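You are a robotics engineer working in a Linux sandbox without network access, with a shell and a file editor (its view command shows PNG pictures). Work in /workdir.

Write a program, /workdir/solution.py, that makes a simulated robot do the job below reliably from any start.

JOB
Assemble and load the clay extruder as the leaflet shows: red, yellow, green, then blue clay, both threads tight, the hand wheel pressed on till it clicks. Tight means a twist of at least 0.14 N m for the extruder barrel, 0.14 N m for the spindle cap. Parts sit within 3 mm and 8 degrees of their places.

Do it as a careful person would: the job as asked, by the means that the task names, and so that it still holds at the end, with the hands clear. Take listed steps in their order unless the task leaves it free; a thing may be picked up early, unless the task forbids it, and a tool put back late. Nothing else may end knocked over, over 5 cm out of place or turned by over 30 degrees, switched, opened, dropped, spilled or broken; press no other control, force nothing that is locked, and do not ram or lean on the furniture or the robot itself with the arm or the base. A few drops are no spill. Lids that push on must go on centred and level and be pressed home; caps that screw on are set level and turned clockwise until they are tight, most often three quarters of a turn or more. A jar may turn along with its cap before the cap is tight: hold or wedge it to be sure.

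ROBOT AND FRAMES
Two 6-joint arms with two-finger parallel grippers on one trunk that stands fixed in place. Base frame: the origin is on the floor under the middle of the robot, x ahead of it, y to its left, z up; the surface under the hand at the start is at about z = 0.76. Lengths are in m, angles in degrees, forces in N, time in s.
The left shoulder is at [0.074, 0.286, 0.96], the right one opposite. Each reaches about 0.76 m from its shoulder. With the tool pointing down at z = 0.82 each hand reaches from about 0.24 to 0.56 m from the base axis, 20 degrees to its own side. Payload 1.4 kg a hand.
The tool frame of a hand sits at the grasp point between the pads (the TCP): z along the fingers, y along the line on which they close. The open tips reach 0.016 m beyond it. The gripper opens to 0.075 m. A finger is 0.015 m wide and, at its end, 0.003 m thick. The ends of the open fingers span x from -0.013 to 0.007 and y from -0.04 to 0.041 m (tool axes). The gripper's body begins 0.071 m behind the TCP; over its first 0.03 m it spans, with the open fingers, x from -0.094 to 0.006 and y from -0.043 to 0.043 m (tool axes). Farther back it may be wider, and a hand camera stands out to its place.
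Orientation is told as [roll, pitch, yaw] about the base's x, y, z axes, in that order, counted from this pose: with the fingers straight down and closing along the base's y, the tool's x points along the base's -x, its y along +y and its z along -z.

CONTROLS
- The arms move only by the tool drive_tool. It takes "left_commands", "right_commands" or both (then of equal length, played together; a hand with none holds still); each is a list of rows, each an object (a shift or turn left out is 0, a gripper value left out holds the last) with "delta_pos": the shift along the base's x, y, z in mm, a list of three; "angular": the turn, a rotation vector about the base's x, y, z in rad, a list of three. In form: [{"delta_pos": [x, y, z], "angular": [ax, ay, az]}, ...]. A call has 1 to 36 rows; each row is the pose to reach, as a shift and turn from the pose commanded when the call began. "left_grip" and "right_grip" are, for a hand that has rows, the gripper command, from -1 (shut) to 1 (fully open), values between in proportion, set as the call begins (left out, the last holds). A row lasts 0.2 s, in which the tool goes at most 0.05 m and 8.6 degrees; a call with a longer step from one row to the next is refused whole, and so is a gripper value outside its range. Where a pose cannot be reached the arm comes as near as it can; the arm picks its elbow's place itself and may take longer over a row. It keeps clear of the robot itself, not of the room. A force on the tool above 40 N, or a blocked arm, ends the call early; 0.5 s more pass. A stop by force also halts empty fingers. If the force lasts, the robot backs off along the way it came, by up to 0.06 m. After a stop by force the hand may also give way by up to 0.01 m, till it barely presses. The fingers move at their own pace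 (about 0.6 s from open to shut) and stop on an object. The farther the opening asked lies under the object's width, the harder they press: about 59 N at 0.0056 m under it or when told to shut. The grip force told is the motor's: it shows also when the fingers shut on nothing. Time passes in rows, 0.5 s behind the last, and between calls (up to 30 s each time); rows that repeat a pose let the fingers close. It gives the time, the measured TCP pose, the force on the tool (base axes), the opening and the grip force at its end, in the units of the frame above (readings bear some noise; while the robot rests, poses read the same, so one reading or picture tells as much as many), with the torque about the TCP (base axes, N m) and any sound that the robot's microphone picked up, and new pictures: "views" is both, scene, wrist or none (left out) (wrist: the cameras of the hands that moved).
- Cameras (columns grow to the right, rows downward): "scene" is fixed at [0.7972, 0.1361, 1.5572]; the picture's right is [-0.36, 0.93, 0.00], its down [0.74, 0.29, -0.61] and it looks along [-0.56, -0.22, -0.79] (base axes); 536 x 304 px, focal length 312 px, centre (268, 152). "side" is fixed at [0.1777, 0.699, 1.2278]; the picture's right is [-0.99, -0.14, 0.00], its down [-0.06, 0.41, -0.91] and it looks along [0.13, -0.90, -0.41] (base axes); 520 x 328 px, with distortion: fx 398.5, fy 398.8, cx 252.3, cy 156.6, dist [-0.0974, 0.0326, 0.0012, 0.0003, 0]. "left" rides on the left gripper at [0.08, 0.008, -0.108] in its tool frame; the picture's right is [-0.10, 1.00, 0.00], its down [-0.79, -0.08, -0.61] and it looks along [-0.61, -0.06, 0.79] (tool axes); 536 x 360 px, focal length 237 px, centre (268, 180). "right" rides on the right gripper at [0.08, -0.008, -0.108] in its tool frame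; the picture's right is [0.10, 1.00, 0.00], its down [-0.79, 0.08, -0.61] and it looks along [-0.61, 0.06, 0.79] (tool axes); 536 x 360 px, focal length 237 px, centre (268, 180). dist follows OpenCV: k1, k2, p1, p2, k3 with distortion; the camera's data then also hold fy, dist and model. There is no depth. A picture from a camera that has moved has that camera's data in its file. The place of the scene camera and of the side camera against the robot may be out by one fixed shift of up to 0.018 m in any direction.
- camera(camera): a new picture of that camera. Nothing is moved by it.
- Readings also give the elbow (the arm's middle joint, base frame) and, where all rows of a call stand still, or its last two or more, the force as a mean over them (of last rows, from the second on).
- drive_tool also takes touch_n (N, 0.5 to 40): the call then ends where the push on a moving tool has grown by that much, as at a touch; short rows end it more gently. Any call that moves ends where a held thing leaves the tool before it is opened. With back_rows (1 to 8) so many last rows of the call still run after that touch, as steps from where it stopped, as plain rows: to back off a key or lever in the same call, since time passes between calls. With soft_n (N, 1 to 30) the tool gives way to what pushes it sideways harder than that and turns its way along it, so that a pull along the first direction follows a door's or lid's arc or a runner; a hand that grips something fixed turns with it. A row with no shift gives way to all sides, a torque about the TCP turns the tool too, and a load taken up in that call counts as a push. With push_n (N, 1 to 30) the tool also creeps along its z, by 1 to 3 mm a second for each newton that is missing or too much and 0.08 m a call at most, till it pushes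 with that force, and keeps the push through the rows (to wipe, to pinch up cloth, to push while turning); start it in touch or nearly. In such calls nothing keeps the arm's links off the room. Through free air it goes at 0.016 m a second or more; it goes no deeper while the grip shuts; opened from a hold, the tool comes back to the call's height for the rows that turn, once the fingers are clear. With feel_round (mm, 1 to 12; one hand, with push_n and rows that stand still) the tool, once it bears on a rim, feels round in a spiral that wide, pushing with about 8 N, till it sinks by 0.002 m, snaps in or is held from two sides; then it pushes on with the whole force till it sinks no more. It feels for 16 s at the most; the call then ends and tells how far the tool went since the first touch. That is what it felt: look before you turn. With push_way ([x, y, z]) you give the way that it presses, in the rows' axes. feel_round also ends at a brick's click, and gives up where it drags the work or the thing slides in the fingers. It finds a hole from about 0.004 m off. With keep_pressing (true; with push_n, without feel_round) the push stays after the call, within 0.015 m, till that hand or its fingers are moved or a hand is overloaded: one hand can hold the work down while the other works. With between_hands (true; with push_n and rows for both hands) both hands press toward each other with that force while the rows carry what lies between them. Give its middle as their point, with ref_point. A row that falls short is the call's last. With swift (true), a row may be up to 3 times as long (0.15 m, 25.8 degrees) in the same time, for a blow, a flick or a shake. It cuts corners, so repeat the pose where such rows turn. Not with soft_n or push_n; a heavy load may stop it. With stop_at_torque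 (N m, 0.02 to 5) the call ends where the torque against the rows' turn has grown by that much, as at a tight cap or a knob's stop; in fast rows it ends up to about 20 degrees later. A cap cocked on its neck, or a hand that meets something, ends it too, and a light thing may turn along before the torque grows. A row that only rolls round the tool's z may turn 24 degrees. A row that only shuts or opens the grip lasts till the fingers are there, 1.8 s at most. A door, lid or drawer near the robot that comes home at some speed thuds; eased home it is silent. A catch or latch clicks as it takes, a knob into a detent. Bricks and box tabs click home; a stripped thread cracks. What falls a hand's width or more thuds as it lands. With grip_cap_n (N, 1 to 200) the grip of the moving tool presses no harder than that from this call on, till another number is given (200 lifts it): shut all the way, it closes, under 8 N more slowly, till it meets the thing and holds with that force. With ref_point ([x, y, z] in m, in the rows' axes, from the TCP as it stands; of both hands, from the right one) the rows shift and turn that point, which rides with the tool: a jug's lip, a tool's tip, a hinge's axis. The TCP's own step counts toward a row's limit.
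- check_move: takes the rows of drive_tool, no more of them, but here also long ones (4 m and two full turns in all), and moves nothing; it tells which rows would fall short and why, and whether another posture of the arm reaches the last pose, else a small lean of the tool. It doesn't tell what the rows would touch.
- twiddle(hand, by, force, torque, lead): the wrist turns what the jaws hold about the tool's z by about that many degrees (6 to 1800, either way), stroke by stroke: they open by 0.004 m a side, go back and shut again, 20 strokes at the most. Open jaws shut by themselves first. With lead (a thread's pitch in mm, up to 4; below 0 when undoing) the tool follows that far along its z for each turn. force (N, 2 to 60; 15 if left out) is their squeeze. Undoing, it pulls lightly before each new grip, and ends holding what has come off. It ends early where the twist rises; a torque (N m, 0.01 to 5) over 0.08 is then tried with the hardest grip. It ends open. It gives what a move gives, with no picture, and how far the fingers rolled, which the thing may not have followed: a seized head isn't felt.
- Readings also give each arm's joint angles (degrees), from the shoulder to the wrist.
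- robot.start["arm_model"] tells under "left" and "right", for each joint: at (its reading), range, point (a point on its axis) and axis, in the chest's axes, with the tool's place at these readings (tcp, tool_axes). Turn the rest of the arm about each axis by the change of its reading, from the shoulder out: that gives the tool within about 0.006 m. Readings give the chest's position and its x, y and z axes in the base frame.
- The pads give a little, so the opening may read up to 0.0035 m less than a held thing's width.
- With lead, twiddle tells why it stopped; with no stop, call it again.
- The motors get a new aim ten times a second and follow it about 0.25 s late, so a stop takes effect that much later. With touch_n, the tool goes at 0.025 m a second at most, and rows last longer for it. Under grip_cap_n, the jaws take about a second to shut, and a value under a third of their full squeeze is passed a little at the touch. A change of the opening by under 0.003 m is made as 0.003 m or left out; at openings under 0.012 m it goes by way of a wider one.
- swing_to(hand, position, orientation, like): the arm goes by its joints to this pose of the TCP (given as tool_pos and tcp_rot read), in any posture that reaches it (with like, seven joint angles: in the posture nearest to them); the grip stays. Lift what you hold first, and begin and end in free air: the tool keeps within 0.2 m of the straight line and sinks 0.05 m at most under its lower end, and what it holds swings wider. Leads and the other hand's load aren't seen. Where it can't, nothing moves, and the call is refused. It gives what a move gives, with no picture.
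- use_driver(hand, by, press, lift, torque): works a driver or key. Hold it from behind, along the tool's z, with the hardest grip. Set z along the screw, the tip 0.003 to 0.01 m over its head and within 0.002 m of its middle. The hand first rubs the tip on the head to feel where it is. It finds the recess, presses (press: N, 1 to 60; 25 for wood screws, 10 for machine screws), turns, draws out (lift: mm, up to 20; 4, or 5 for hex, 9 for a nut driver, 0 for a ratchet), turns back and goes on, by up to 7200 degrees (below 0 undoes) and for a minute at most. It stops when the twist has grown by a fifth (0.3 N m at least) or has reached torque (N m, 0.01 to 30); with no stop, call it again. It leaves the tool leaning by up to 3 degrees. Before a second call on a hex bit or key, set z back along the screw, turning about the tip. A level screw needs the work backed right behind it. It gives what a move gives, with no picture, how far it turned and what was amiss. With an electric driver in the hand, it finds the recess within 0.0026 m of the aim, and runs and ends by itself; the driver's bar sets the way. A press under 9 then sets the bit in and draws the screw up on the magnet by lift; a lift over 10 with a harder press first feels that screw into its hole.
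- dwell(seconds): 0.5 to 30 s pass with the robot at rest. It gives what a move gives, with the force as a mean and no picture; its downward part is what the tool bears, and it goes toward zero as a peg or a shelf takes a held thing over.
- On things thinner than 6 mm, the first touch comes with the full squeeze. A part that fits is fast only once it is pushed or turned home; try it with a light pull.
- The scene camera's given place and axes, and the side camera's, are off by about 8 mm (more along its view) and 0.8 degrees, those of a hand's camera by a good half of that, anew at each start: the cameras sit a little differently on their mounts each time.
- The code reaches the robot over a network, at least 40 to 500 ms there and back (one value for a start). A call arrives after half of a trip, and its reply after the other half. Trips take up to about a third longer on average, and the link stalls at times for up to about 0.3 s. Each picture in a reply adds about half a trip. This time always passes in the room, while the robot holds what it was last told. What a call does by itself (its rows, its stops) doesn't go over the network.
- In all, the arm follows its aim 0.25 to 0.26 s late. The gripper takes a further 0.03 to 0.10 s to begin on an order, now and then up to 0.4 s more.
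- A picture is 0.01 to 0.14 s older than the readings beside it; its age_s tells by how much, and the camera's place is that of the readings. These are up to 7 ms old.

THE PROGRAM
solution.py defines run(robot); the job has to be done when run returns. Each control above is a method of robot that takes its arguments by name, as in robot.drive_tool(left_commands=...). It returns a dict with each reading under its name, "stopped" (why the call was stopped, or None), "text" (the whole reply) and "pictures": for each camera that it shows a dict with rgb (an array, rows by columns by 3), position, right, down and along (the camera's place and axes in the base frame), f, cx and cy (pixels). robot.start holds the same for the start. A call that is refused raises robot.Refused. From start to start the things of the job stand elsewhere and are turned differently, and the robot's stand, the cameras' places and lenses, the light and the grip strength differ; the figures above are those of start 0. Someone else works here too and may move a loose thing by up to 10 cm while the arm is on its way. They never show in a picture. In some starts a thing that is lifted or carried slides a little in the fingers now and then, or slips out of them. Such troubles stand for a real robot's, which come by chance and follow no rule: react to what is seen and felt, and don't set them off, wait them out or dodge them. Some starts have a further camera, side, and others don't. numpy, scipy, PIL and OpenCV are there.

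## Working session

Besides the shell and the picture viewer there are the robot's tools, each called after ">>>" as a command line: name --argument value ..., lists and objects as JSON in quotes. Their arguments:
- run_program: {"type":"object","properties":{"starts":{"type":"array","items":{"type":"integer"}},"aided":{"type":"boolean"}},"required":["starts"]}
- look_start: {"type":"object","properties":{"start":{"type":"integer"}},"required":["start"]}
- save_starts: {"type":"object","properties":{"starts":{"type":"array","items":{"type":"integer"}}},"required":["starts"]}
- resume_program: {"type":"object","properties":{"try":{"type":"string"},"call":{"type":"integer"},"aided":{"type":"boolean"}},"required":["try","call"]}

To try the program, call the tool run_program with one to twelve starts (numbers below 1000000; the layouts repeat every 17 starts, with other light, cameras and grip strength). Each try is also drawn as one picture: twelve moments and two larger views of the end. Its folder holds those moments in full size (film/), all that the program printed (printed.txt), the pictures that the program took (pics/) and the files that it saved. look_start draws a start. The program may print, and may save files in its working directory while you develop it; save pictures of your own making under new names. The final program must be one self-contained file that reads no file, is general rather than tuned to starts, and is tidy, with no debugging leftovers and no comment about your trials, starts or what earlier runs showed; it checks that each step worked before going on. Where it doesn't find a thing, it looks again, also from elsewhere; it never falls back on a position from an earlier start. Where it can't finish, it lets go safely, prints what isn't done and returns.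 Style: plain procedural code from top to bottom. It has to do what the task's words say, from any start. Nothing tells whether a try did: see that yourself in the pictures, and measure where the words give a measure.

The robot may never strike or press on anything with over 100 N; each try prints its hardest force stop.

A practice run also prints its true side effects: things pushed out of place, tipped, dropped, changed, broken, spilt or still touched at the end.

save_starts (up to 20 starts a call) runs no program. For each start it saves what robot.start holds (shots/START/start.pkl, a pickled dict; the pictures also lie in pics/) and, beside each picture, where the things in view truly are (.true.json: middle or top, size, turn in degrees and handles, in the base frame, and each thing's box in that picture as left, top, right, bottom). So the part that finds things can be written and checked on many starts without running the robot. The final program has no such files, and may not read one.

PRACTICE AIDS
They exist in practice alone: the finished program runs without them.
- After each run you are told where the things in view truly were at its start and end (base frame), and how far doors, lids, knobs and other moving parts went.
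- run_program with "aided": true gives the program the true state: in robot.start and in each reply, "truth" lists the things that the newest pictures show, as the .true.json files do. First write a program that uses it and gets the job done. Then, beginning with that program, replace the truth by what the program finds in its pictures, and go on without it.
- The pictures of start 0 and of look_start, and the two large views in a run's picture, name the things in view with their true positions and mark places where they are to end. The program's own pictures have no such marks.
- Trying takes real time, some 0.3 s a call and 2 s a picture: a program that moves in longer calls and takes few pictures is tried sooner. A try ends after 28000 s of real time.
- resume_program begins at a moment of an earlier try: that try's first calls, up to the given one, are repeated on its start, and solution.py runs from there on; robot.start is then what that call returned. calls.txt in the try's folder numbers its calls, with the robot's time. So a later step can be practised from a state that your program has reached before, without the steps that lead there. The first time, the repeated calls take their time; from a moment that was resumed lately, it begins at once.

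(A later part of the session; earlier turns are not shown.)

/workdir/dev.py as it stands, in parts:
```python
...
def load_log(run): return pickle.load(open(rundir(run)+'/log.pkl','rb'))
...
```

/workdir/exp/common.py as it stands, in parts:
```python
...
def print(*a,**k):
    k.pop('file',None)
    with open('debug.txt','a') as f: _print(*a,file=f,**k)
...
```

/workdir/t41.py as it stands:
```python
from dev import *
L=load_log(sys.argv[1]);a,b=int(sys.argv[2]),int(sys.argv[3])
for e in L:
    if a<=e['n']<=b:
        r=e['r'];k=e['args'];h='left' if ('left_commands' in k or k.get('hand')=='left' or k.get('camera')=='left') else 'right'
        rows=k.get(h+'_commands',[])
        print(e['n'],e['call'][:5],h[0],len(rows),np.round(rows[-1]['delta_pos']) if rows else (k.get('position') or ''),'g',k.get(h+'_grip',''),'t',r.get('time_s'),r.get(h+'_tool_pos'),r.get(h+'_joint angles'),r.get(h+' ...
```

```bash
cd /workdir && python t41.py 043:9 140 152 | cut -c1-190; ls runs/043_start9/pics | grep "scene.png" | sed -n '18,28p' | tr '\n' ' '; grep -n "" runs/043_start9/calls.txt | sed -n '148,153p' | cut -c1-120
```

```text
140 drive l 6 [0. 1. 1.] g -1.0 t 273.3 [0.4644, 0.048, 0.9058] [41.0, 40.3, 0.0, 69.9, 60.9, 130.4, 81.5] [1.2, -1.5, 0.4] 0.0274  
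141 drive l 23 [  1.  15. -23.] g  t 278.7 [0.4697, 0.0538, 0.9022] [22.1, 40.5, 0.0, 70.4, 60.2, 49.9, -83.0] [-7.5, 1.1, 1.9] 0.0274  
142 camer r 0  g  t None None None None None  
143 drive l 1 [ 5. -9. 20.] g  t 280.3 [0.4696, 0.0519, 0.9038] [22.3, 40.5, 0.0, 70.1, 60.2, 49.9, -83.1] [-5.5, 1.5, -1.0] 0.0274  
144 drive l 1 [-0. -2.  2.] g 1.0 t 281.8 [0.4704, 0.0507, 0.9051] [22.4, 40.4, 0.0, 69.9, 60.2, 49.9, -83.0] [-6.6, 1.5, -2.5] 0.0751  
145 drive l 36 [-11.  -6. -10.] g  t 289.8 [0.4607, 0.0455, 0.9021] [41.3, 40.9, 0.0, 69.5, 61.6, 130.0, 82.1] [-5.6, 8.7, -1.4] 0.0751  
146 drive l 1 [ 4. -0.  7.] g  t 290.9 [0.4621, 0.0467, 0.9029] [41.2, 40.9, 0.0, 69.4, 61.7, 130.1, 82.1] [-3.4, 3.7, -0.7] 0.0751  
147 camer r 0  g  t None None None None None  
148 drive l 6 [-1.  0.  1.] g -1.0 t 293.4 [0.4621, 0.0465, 0.9031] [41.2, 40.9, 0.0, 69.4, 61.7, 130.1, 82.1] [-3.4, 5.6, -2.4] 0.0289  
149 drive l 3 [-0. -0.  0.] g -1.0 t 294.9 [0.4619, 0.0458, 0.903] [41.2, 40.9, 0.0, 69.4, 61.6, 130.0, 82.2] [-4.4, 5.4, 0.5] 0.027  
150 drive l 23 [  3.  16. -21.] g  t 300.3 [0.4705, 0.0563, 0.9] [22.1, 40.1, 0.0, 71.3, 59.3, 50.8, -82.9] [-7.4, -0.3, 1.2] 0.027  thud
151 camer r 0  g  t None None None None None  
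152 drive l 1 [ 6. -6. 19.] g  t 301.9 [0.4709, 0.0552, 0.9013] [22.2, 40.3, 0.0, 70.7, 59.7, 50.8, -83.2] [-4.9, 0.8, 0.1] 0.027  
158_scene.png 165_scene.png 170_scene.png 174_scene.png 179_scene.png 186_scene.png 194_scene.png 201_scene.png 207_scene.png 213_scene.png 218_scene.png 148:148 293.4 s drive_tool
149:149 294.9 s drive_tool
150:150 300.3 s drive_tool
151:151 300.7 s camera
152:152 301.9 s drive_tool
153:153 303.4 s drive_tool
```

```bash
cd /workdir && python - <<'EOF'
import cv2,numpy as np,glob,json
ims=[]
for n in (1,72,120,135,142,147,151,158):
    fs=sorted(glob.glob('runs/043_start9/pics/*_scene.png'),key=lambda f:abs(int(f.split('/')[-1][:3])-n));im=cv2.imread(fs[0]);im=cv2.resize(im[60:260,100:370],None,fx=1.45,fy=1.45,interpolation=cv2.INTER_CUBIC);cv2.putText(im,fs[0].split('/')[-1][:3],(4,16),0,.55,(0,255,255),1);ims.append(im)
cv2.imwrite('v/a.png',np.vstack([np.hstack(ims[:4]),np.hstack(ims[4:])]))
from dev import *
L=load_log('043:9');last=None
for e in L:
    if e['n']<153 and e['call']=='camera':
        for t in e['r'].get('truth',[]):
            if 'spindle' in t['name'] and (t['centre'],t['yaw'],t.get('tilt'))!=last: last=(t['centre'],t['yaw'],t.get('tilt'));print(e['n'],last)
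EOF
grep -n -B4 -A3 "thud" runs/043_start8/debug.txt | cut -c1-170; grep MOVED runs/043_start{8,5,11,12,15}/debug.txt | grep -v "offcut\|bead" | cut -c10-150
```

```text
2 ([0.28, -0.113, 0.78], -160.0, 112)
99 ([0.28, -0.113, 0.78], -161.0, 112)
128 ([0.28, -0.113, 0.78], -162.0, 112)
131 ([0.28, -0.113, 0.78], -163.0, 112)
142 ([0.28, -0.113, 0.78], -164.0, 112)
151 ([0.27, -0.016, 0.036], 49.0, 0)
124-set red 4.52 4.84
125-  look 206 right {'mat': 0.96, 'stand': 0.86, 'barrel': 0.84, 'red': 0.81} [-0.1 -0.1  0.1 -0.   0.  -0. ] [array([-0.1,  0.1, -0. ])] 0.2s
126-  look 207 left {'mat': 0.96, 'stand': 0.8, 'barrel': 0.84, 'red': 0.78} [ 0.1  0.2 -0.1  0.   0.   0.1] [array([0.2, 0.2, 0.1])] 0.1s
127-set in red 4.26 [ 0.14 -0.05  4.26]
128:  TEXT ['heard: thud']
129-back off left 1 48.0 4.19 30.07
130-  look 212 left {'mat': 0.87, 'stand': 0.8, 'barrel': 0.77} [-0.   0.1 -0.2  0.1 -0.  -0. ] [] 0.1s
131-  look 214 right {'mat': 0.84, 'stand': 0.89, 'barrel': 0.8} [-0.  -0.6 -0.2 -0.   0.1 -0.1] [] 0.1s
start8/debug.txt:  MOVED 54 t=131 extruder barrel [0.492, 0.258, 0.788] 96 nearest old [0.475 0.256 0.788]
start8/debug.txt:  MOVED 453 t=912 spindle cap [0.432, -0.23, 0.789] 105 nearest old [ 0.506 -0.341  0.774]
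start8/debug.txt:  MOVED 460 t=929 spindle cap [0.431, -0.23, 0.783] 107 nearest old [ 0.432 -0.23   0.789]
start5/debug.txt:  MOVED 86 t=142 extruder barrel [0.371, 0.205, 0.788] 95 nearest old [0.391 0.209 0.788]
start5/debug.txt:  MOVED 452 t=712 clay pellet [0.427, -0.112, 0.778] 0 nearest old [ 0.428 -0.112  0.823]
start11/debug.txt:  MOVED 82 t=179 extruder barrel [0.359, 0.198, 0.794] 96 nearest old [0.304 0.221 0.787]
start11/debug.txt:  MOVED 88 t=192 extruder barrel [0.358, 0.199, 0.788] 95 nearest old [0.359 0.198 0.794]
start11/debug.txt:  MOVED 372 t=783 piston [0.32, 0.198, 0.779] 92 nearest old [0.261 0.091 0.77 ]
start12/debug.txt:  MOVED 48 t=104 brass die [0.308, -0.277, 0.774] 0 nearest old [ 0.31  -0.279  0.823]
start15/debug.txt:  MOVED 110 t=227 extruder barrel [0.369, 0.26, 0.788] 95 nearest old [0.348 0.261 0.786]
start15/debug.txt:  MOVED 450 t=901 spindle cap [0.451, 0.22, 0.785] 110 nearest old [0.496 0.169 0.783]
```

View /workdir/v/a.png

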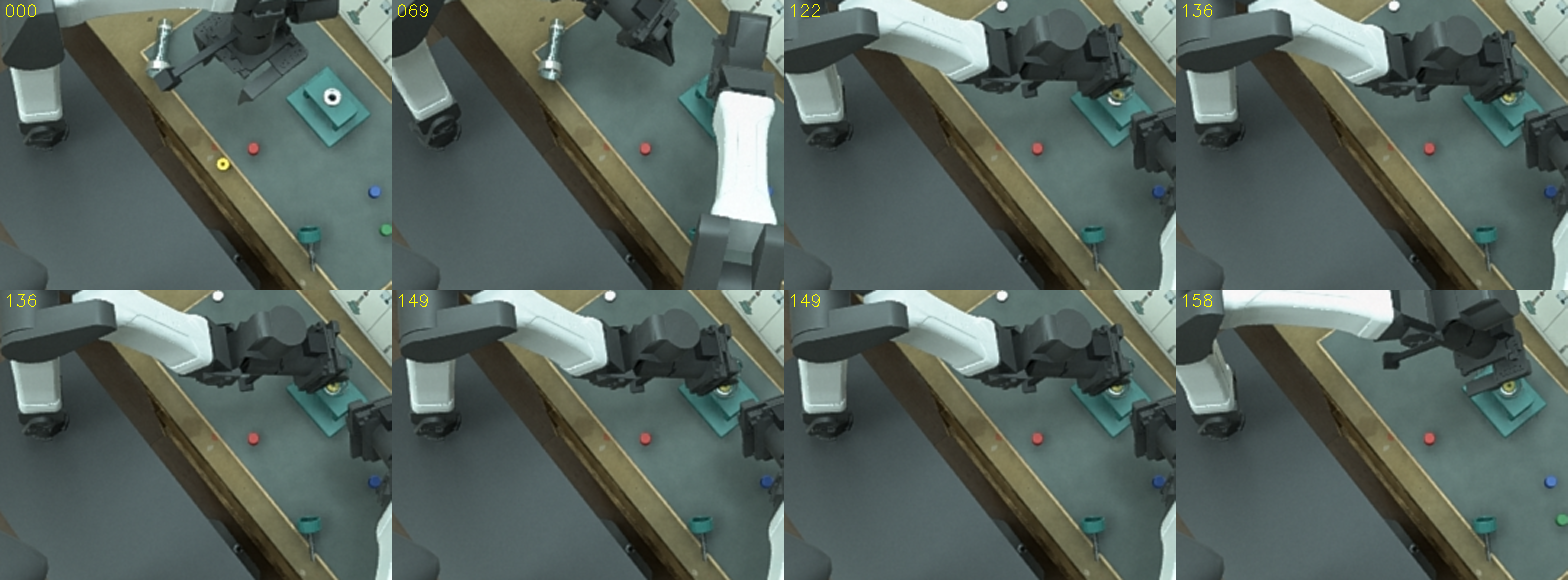

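```bash
cd /workdir && wc -l src/*.py exp/*.py && cat src/h_job.py
```

```text
   217 src/a_base.py
   233 src/b_shapes.py
   289 src/c_move.py
   208 src/d_see.py
    96 src/e_look.py
   105 src/e_survey.py
   248 src/e_t_find.py
   346 src/f_hold.py
   251 src/g_fit.py
    85 src/h_job.py
    92 exp/common.py
    36 exp/e1.py
    29 exp/e10.py
    24 exp/e11.py
    14 exp/e12.py
    10 exp/e13.py
    29 exp/e14.py
    28 exp/e15.py
    24 exp/e16.py
    20 exp/e17.py
    16 exp/e18.py
    17 exp/e19.py
    26 exp/e2.py
     9 exp/e20.py
    20 exp/e21.py
    26 exp/e22.py
    10 exp/e3.py
    20 exp/e30.py
    15 exp/e31.py
    15 exp/e4.py
    14 exp/e5.py
    19 exp/e6.py
    21 exp/e7.py
    19 exp/e8.py
    21 exp/e9.py
    21 exp/full.py
  2673 total
# ---------------------------------------------------------------- the job

PRESSES = (12, 17, 22, 28, 34, 40)


def mount(job, part):
    """Carry on with this part from whatever state it is in till it is home."""
    if part.state != "fitted":
        fetch(job, part)
        arm, part.turned, job.clicked = part.parent, 0.0, False
        set_in(job, arm, part)
        if part is job.wheel:
            press(job, arm, part.pad, PRESSES)
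        leave_in_place(job, arm, part)
    if part.screws:
        screw_on(job, part)
    for _ in range(3):
        depth = depth_seen(job, part)
        if depth is None:
            raise Trouble("the %s does not show in its place" % part.name)
        if depth > part.home - (6 if part.shape is PELLET else 2.5) * MM and (job.clicked or part is not job.wheel):
            return seat_part(job, part, part.home, 0.4 * MM)
        if part.screws:
            part.turned = THREAD - (part.home - depth - MM) / PITCH * 2 * np.pi
            break
        press_with_fingertips(job, part, PRESSES if part is job.wheel else (2, 3))
    raise Trouble("the %s is not home" % part.name)


def free_hands(job):
    """After trouble: give up a load that is gone, let go of all that is not carried, and lift the hands clear."""
    for arm in job.arms:
        if lost_load(arm):
            arm.held.state, arm.held = "lost", None
        if arm.held is None and job.reading[arm.name + "_grasp_force"] > 2 and arm.opening > 0.008:
            set_grip(job, arm, min(arm.opening + 0.02, OPEN), rows=2)
        back_off(job, arm)


def regroup(job, part, attempt):
    """Make sure again of the stand and of where the part is."""
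    free_hands(job)
    for arm in job.arms:
        if arm.held is None:
            park(job, arm)
    find_stand(job)
    if part.state == "held" and attempt % 2 == 0:
        set_down(job, part.parent, part)
    elif part.state in ("lost", "fitted") and depth_seen(job, part, 0.62 if attempt < 3 else 0.4) is None:
        part.state = "lost"


def persist(job, part):
    for attempt in range(10):
        try:
            if attempt:
                regroup(job, part, attempt)
            return mount(job, part)
        except (Trouble, job.robot.Refused) as trouble:
            print("%s: %s" % (part.name, trouble))
    raise Trouble("gave up on the %s" % part.name)


def withdraw(job):
    """Lay down what is still held and take both hands away."""
    for step in [free_hands] + [lambda job, arm=arm: arm.held and set_down(job, arm, arm.held) for arm in job.arms] \
            + [lambda job, arm=arm: park(job, arm) for arm in job.arms]:
        try:
            step(job)
        except (Trouble, job.robot.Refused) as trouble:
            print("withdrawing: %s" % trouble)


def run(robot):
    job = new_job(robot)
    waiting = list(job.parts)
    try:
        find_board(job)
        find_parts(job)
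        while waiting:
            persist(job, waiting[0])
            print("%s is in place" % waiting.pop(0).name)
    except (Trouble, robot.Refused) as trouble:
        print("%s; not done: %s" % (trouble, ", ".join(part.name for part in waiting)))
    withdraw(job)
```

```bash
cd /workdir && cat src/f_hold.py
```

```text
# ---------------------------------------------------------------- choosing a grip

COLOURS = ("red", "yellow", "green", "blue")
PLUG_PAD, DEEP_PAD = np.array([0.75, 0, 10]) * MM, np.array([-1, 0, 4]) * MM
TIP_CORNERS = np.array([(x, y, 15.3) for x in (-4.5, 6) for y in (-1, 1)]) * MM
FINGER_RIM = np.vstack([np.linspace(TIP_CORNERS, TIP_CORNERS * [0, 1, 0] + np.outer([-30, -30, 6, 6], EX) * MM - EZ * 0.013, 12)]).reshape(-1, 3)


def new_parts(job):
    """The parts in the leaflet's order. In mm: the width in the fingers, the length to leave bare below the fingertips,
    the least height of the pads, the depth in the seat unforced and at home. Then the squeeze in N, its tilts at rest,
    and the least merit of a true find."""
    kinds = [("die", DIE, (22, 4.2, 5.5, 5, 5.5), 25, (0, 90), 0.2), ("barrel", BARREL, (28, 58, 58, 7.3, 13.3), 40, (95,), 0.12),
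             *[(colour, PELLET, (19, 7.5, 9, 8, 88.6 - 18 * i), 6, (0, 90), 0.28) for i, colour in enumerate(COLOURS)],
             ("piston", PISTON, (20, 5.5, 7, 8, 16.6), 20, (0, 90), 0.115), ("cap", CAP, (40, -6, 9, 6, 12), 45, (107, 0), 0.14),
             ("wheel", WHEEL, (44, 8, 18, 8, 10), 55, (0, 59, 90), 0.15)]
    job.parts = []
    for name, shape, lengths, squeeze, tilts, least_merit in kinds:
        part = new_thing(job, name, shape, pose())
        part.width, part.bare, part.waist, part.entry, part.home = np.array(lengths) * MM
        part.squeeze, part.rest_tilts, part.least_merit = squeeze, np.array(tilts) * DEG, least_merit
        part.plug, part.screws = among(shape, (DIE, PELLET, PISTON)), name in ("barrel", "cap")
        part.pad, part.turned, part.failed = DEEP_PAD if part.screws else PLUG_PAD, 0.0, []
        job.parts.append(part)
        setattr(job, name, part)


def grip_in_part(part, rolls, leans, lift=0.0):
    """Tool poses in the part's frame whose fingertips leave its lower end bare."""
    rotations = tool_rotation(rolls, leans)
    height = np.maximum(part.bare + ((TIP_CORNERS - part.pad) @ -rotations[..., 2, :, None]).max(-2), part.waist)
    return pose((height + lift - part.shape.half) * EZ - rotations @ part.pad, rotations)


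def seat_of(job, part):
    """The pose of the mouth, boss or tip that the part's lower end goes onto, as far as it is known by now."""
    boss = world_pose(job.stand) @ pose(EZ * BOSS_TOP)
    barrel = world_pose(job.barrel) if job.barrel.state == "fitted" else boss @ pose(EZ * (BARREL.half - job.barrel.home))
    mouth = barrel @ pose(EZ * BARREL.half)
    cap = world_pose(job.cap) if job.cap.state == "fitted" else mouth @ pose(EZ * (CAP.half - job.cap.home))
    return {"die": boss, "barrel": boss, "wheel": cap @ pose(EZ * CAP.half)}.get(part.name, mouth)


def postures_over(job, arm, part, grip, bottom, headings):
    """Joints that hold the part upright over this point at each heading, and how good each posture is."""
    turns = turn(np.multiply.outer(headings - bearing(grip[:3, 2] - grip[:3, 0]), EZ))
    q, room = joints_for(arm, pose(bottom + EZ * part.shape.half, turns) @ grip)
    return q, np.where(room > 3 * DEG, np.minimum(room / (20 * DEG), 1) - 0.25 * abs(q[:, 4]) - 0.1 * abs(q[:, 5]), -9)


def seat_merit(job, arm, part, grip):
    """The best heading at which this grip can bring the part to its seat, and how good that is (below 0: it cannot)."""
    seat = seat_of(job, part)[:3, 3]
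    headings = bearing(seat - arm.base) + np.arange(-50, 51, 10) * DEG
    q, merit = postures_over(job, arm, part, grip, seat + EZ * 0.025, headings)
    if part.screws:
        merit = np.minimum(merit, postures_over(job, arm, part, grip, seat, headings - 45 * DEG)[1] + 0.3)
    q = postures_over(job, arm, part, grip, seat - EZ * 0.01, headings)[0]
    fitted = [job.stand] + [other for other in job.parts if other.state == "fitted"]
    gap = clearance(job, arm, q, hand_balls(part.width + 0.02), fitted, [other_arm(job, arm), part])
    merit = np.where(gap > 0.008, merit - 20 * np.maximum(0.02 - gap, 0), -9)
    return headings[merit.argmax()], merit.max()


def seat_merits(job, part):
    """For each arm and each lean of the tool against the part's axis, how well it serves at the seat."""
    return {(arm.name, lean): seat_merit(job, arm, part, grip_in_part(part, 0.0, lean * DEG))[1] - abs(lean - 25) / 100
            for arm in job.arms for lean in range(0, 100, 5)}


def wide_enough(part):
    return min(part.width + 0.022, OPEN)


def tool_merits(job, arm, part, tools, opening):
    """How good each tool pose is for taking the part from the bench or leaving it there (-9: not at all)."""
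    merits = np.full(len(tools), -9.0)
    likely = np.flatnonzero((abs(tools[:, 2, 1]) < 0.3) & (tools[:, 2, 2] < -0.5) & (tools[:, 2, 0] < 0.6))
    likely = likely[slack(ideal_joints(arm, tools[likely])) > -4 * DEG] if len(likely) else likely
    if len(likely):
        tools = tools[likely]
        q, room = joints_for(arm, tools)
        room = np.minimum(room, joints_for(arm, shifted(tools, EZ * 0.055))[1])
        gap = clearance(job, arm, q, hand_balls(opening), [job.board], [part, other_arm(job, arm)])
        as_read, radii = arm_balls(arm, q + arm.sag, hand_balls(opening), False)
        gap = np.minimum(gap, 0.5 * (distance_to(SHELF, as_read) - radii).min(1) - MM)
        tips = (FINGER_RIM + np.sign(FINGER_RIM) * EY * opening / 2) @ tools[:, :3, :3].transpose(0, 2, 1)
        over_floor = height_over_floor(job, tips + tools[:, None, :3, 3]).min(1)
        merit = (np.minimum(room / (20 * DEG), 1) + np.interp(gap, [0, 0.005, 0.02], [-1, 0.25, 1])
                 + np.interp(over_floor, [0, 1.5 * MM, 3 * MM], [-1.2, -0.25, 0])
                 + np.interp(abs(tools[:, 2, 1]), [0, 0.2, 0.3], [0, -0.6, -1.6]) - abs(q) @ [0.25, 0, 0, 0, 0.2, 0.1])
        merits[likely] = np.where((room > 2 * DEG) & (gap > 0) & (over_floor > 0), np.maximum(merit, -2), -9)
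    return merits


def possible_grips(job, part, lift, opening):
    """For each arm and lean, the best grip that it can take on the part where it lies."""
    grips = []
    rolls, leans = np.meshgrid(np.arange(0, 360, 5), np.arange(-175, 180, 5))
    in_part = grip_in_part(part, rolls.ravel() * DEG, leans.ravel() * DEG, lift)
    cost = 0.3 * (opening < wide_enough(part)) + 0.3 * (lift != 0)
    for flip in (np.eye(4), pose(rotation=np.diag([1.0, -1, -1])))[:1 + part.plug]:
        for arm in job.arms:
            tools = world_pose(part) @ flip @ in_part
            merits = tool_merits(job, arm, part, tools, opening) - cost
            for failed in part.failed:
                unlike = norm((tools - failed)[:, :3, :3].reshape(-1, 9)) / 0.7 + norm((tools - failed)[:, :3, 3]) / 0.04
                merits -= 1.3 * np.exp(-unlike ** 2)
            for lean, row, options in zip(leans[:, 0], merits.reshape(rolls.shape), in_part.reshape(*rolls.shape, 4, 4)):
                if row.max() > -6:
                    grips.append(Bag(arm=arm, flip=flip, lean=lean, opening=opening, merit=row.max(),
                                     in_part=options[row.argmax()]))
    return grips


def rest_pose(shape, floor, yaw, tilt):
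    """Poses of a shape that rests on these points of the floor, its axis tilted toward the heading yaw."""
    height = (np.vstack(shape.outlines)[:, :2] @ [np.sin(tilt), -np.cos(tilt)]).max()
    return pose(floor + height * EZ, turn(np.multiply.outer(yaw, EZ)) @ turn(tilt * EY))


def places_at_tilt(job, part, tilt):
    """Free places on the board for the part at this tilt, and how well it could go on from each to its seat."""
    spots = apply(job.board.pose, [(x, y, 0) for x in (-0.1, -0.06, -0.02, 0.02, 0.06) for y in np.arange(-0.24, 0.25, 0.04)])
    poses = rest_pose(part.shape, spots[:, None], np.arange(0, 360, 15) * DEG, tilt)
    centres = poses[..., None, :3, 3] + part.shape.balls[:, 2:3] * poses[..., None, :3, 2]
    room = np.min([distance_to_thing(thing, centres) - part.shape.balls[:, 3] for thing in present(job, [part])], 0).min(-1)
    merits = np.full(room.shape, -2.0)
    free = room > 0.015
    for (hand, lean), at_seat in part.seat_merits.items():
        if at_seat > -3 and lean % 10 == 0:
            tools = poses[free] @ grip_in_part(part, 0.0, lean * DEG)
            merits[free] = np.maximum(merits[free], at_seat + tool_merits(job, job.arms[HANDS.index(hand)], part, tools, wide_enough(part)))
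    if tilt == 0:
        merits[:] = merits.max(1, keepdims=True)
    elif part.plug:
        merits = np.maximum(merits, np.roll(merits, 12, 1))
    merits = (merits + np.roll(merits, 1, 1) + np.roll(merits, -1, 1)) / 3 + 20 * np.minimum(room, 0.05)
    return poses[free], merits[free]


def resting_places(job, part):
    poses, merits = zip(*[places_at_tilt(job, part, tilt) for tilt in part.rest_tilts])
    return np.concatenate(poses), np.concatenate(merits)


def squared_up(grip):
    """The same grip on a round part, told with the fingers closing along the part's y and pointing to its +x."""
    angle = bearing(grip[:3, 1]) - np.pi / 2
    return pose(rotation=turn(-EZ * (angle + np.pi * (grip[:3, 2] @ heading(angle) < 0)))) @ grip


def best_rest(job, arm, part, grip, places):
    """The best of the resting places that this grip reaches, as (tool pose, merit)."""
    tools = places[0] @ squared_up(grip)
    merits = tool_merits(job, arm, part, tools, wide_enough(part)) + 1.5 * places[1] - 2 * norm(tools[:, :3, 3] - place_of(part))
    return tools[merits.argmax()], merits.max()


def choose_grip(job, part):
    """A grip that takes the part straight to its seat if there is one, else one that can lay it down better."""
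    part.seat_merits = seat_merits(job, part)
    grips = possible_grips(job, part, 0.0, wide_enough(part))
    if max([grip.merit for grip in grips], default=0) < 1:
        for lift in (0, -22, 22, 44) if part is job.barrel else (0, 1.5, 3):
            grips += possible_grips(job, part, lift * MM, part.width + 0.011)
    if not grips:
        raise Trouble("neither hand can get at the %s" % part.name)
    merits = [grip.merit + part.seat_merits.get((grip.arm.name, grip.lean), -9) for grip in grips]
    if max(merits) < 0.3:
        places = resting_places(job, part)
        merits = [max(direct + 3.5, grip.merit + best_rest(job, grip.arm, part, grip.in_part, places)[1] - 3)
                  for grip, direct in zip(grips, merits)]
    return grips[int(np.argmax(merits))]


# ---------------------------------------------------------------- taking hold

def tool_for(part, grip):
    return world_pose(part) @ grip.flip @ grip.in_part


def nudge_onto(job, arm, miss, tolerance):
    """Pulse the fine joints until miss() gives a (point, shift, way) whose shift is small enough."""
    for _ in range(7):
        point, shift, way = miss()
        if norm(shift[:2]) < tolerance:
            return True
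        nudge(job, arm, point, level(shift), way)
    return False


def pick(job, part, grip):
    """Come down round the part, close on it and lift it."""
    arm = grip.arm

    def miss():
        pad = apply(tool_pose(arm), part.pad)
        return pad, apply(tool_for(part, grip), part.pad) - pad, EZ

    travel(job, arm, joints_for(arm, shifted(tool_for(part, grip), EZ * 0.055))[0], grip.opening)
    if misses(look(job, arm, [part]), part):
        raise Trouble("the %s is not where it was" % part.name)
    for attempt in range(6):
        slide(job, arm, shifted(tool_for(part, grip), EZ * 0.0), 0.012)
        if attempt == 0:
            look(job, arm, [part])
        if norm(miss()[1][:2]) < 7 * MM:
            nudge_onto(job, arm, miss, 1.5 * MM)
        shift = miss()[1]
        if norm(shift[:2]) < 2.5 * MM and abs(shift[2]) < (0.35 * part.bare if part.plug else 4 * MM):
            break
        slide(job, arm, shifted(tool_for(part, grip), EZ * 0.025), 0.015)
    note("pick", part.name, attempt, shift / MM)
    if norm(shift) > 5 * MM:
        raise Trouble("the fingers would not come round the %s" % part.name)
    close_on(job, arm, part, part.squeeze)
    take_in_hand(job, arm, part, grip.flip)
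    slide(job, arm, shifted(tool_pose(arm), EZ * 0.06), 0.02)


def close_on(job, arm, part, squeeze):
    """Shut the fingers till they rest, and check that it is on the part."""
    for rows in (6, 3, 3, 3):
        if set_grip(job, arm, 0, squeeze, rows)[arm.name + "_grasp_force"] > 0.5 * min(squeeze, 20) or arm.opening < 0.01:
            break
    note("closed", part.name, arm.opening / MM, job.reading[arm.name + "_grasp_force"], rows)
    if not -4.5 * MM < arm.opening - part.width < 2.5 * MM:
        raise Trouble("the fingers closed to %.0f mm, not on the %s" % (arm.opening / MM, part.name))


def take_in_hand(job, arm, part, flip):
    """The closing fingers centre the part between them and turn it parallel to them."""
    tool = tool_pose(arm)
    held = inverse(tool) @ world_pose(part) @ flip
    held = pose(held[:3, 3] * [1, 0, 1], turn(least_turn(held[:3, 2], held[:3, 2] * [1, 0, 1])) @ held[:3, :3])
    put(job, part, "held", arm, tool @ held, np.array([1.5, 0.3, 1.5]) * MM, np.array([0.7, 3, 0.7]) * DEG, tool[:3, :3])
    arm.held = part


def set_down(job, arm, part):
    """Lay the held part on a free place of the board from which it can be taken better."""
    tool, merit = best_rest(job, arm, part, inverse(part.pose), resting_places(job, part))
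    if merit < -5:
        raise Trouble("there is no place to lay the %s down" % part.name)
    travel(job, arm, joints_for(arm, shifted(tool, EZ * 0.05))[0])
    slide(job, arm, shifted(tool, EZ * 0.008), 0.015)
    slide(job, arm, shifted(tool, EZ * -0.002), 0.005, free=False)
    let_go(job, arm)
    slide(job, arm, shifted(tool_pose(arm), EZ * 0.06), 0.02)


def let_go(job, arm):
    part, arm.held = arm.held, None
    put(job, part, "loose", job.board, world_pose(part), 4 * MM, 5 * DEG)
    set_grip(job, arm, wide_enough(part), rows=3)


def fetch(job, part):
    """Get the part into a hand that can take it to its seat, laying it down on the way if need be."""
    for _ in range(4):
        if part.state != "held":
            locate(job, part)
            grip = choose_grip(job, part)
            note("grip", part.name, grip.arm.name, grip.lean, grip.merit, part.seat_merits.get((grip.arm.name, grip.lean), -9))
            part.failed.append(tool_for(part, grip))
            pick(job, part, grip)
            part.failed = []
        if seat_merit(job, part.parent, part, inverse(part.pose))[1] > -3:
            return
        set_down(job, part.parent, part)
    raise Trouble("no grip on the %s reaches its seat" % part.name)


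# ---------------------------------------------------------------- bringing a part to its seat


def lower_end(part):
    return apply(world_pose(part), -EZ * part.shape.half)


def landing(job, arm, part, height):
    """The joints and the part's pose if the shoulder alone lowered the part's end to this height."""
    q = arm.q
    for _ in range(3):
        end = apply(tool_pose(arm, q) @ part.pose, -EZ * part.shape.half)
        q = q + SHOULDER * (height - end[2]) / jacobian(arm, end, q)[2, 1]
    return q, tool_pose(arm, q) @ part.pose


def lower_to(job, arm, part, height, speed=0.006, **options):
    return follow(job, arm, joint_line(arm.q, landing(job, arm, part, height)[0]), speed, **options)


def measure_load(job, arm, part):
    """See with both hands' cameras how the part sits in the fingers, where it may have slid."""
    tool = tool_pose(arm)
    doubt(job, part, np.array([1.5, 0.4, 1.5]) * MM, np.array([0.3, 3, 0.3]) * DEG, tool[:3, :3], apply(tool, part.pad))
    views = [look(job, one, [part]) for one in (other_arm(job, arm), arm)]
    if not any(shows(view, part) for view in views):
        raise Trouble("the %s does not show in the fingers" % part.name)
    if not any(shows_stand(job, view) for view in views):
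        raise Trouble("the stand is not where it was")


def align(job, arm, part, anew, tolerance=0.7 * MM):
    """Bring the held part just over its seat, such that a dip of the shoulder sets it in."""
    def miss():
        seat = seat_of(job, part)[:3, 3]
        end, way = apply(landing(job, arm, part, seat[2])[1], -EZ * part.shape.half), jacobian(arm, lower_end(part))[:3, 1]
        return lower_end(part), seat - end, way

    def approach():
        seat, grip = seat_of(job, part)[:3, 3], inverse(part.pose)
        facing_at_seat, merit = seat_merit(job, arm, part, grip)
        if merit < -3:
            raise Trouble("the %s cannot reach its seat as it is held" % part.name)
        q = postures_over(job, arm, part, grip, seat, np.array([facing_at_seat]))[0][0]
        return q - SHOULDER * 0.035 / norm(level(seat - arm.base))

    if norm(lower_end(part) - seat_of(job, part)[:3, 3]) > 0.025:
        travel(job, arm, approach())
    watch_from_side(job, arm, seat_of(job, part)[:3, 3], anew)
    for _ in range(12):
        measure_load(job, arm, part)
        seat = seat_of(job, part)[:3, 3]
        gap, off = lower_end(part)[2] - seat[2], norm(miss()[1])
        tilt = angle_between(landing(job, arm, part, seat[2])[1][:3, 2], EZ)
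        note("align", part.name, gap / MM, miss()[1] / MM, tilt / DEG)
        if gap < 0.014 and off < tolerance and tilt < 3 * DEG:
            return
        if gap < 0.004:
            lower_to(job, arm, part, seat[2] + 0.012, 0.012, free=False)
        if off > 7 * MM or tilt > 3 * DEG:
            goal = approach()
            follow(job, arm, joint_line(arm.q, goal + np.array([0, -3, 2, -3, 0, 0]) * DEG), 0.02)
            follow(job, arm, joint_line(arm.q, goal), 0.012)
        elif gap >= 0.014:
            lower_to(job, arm, part, seat[2] + 0.009, 0.012)
        if norm(miss()[1]) < 7 * MM:
            nudge_onto(job, arm, miss, 0.6 * tolerance)
    raise Trouble("the %s would not line up with its seat" % part.name)


def note(*words):
    print(*[np.round(w, 2) if not isinstance(w, (str, bool)) else w for w in words])
```

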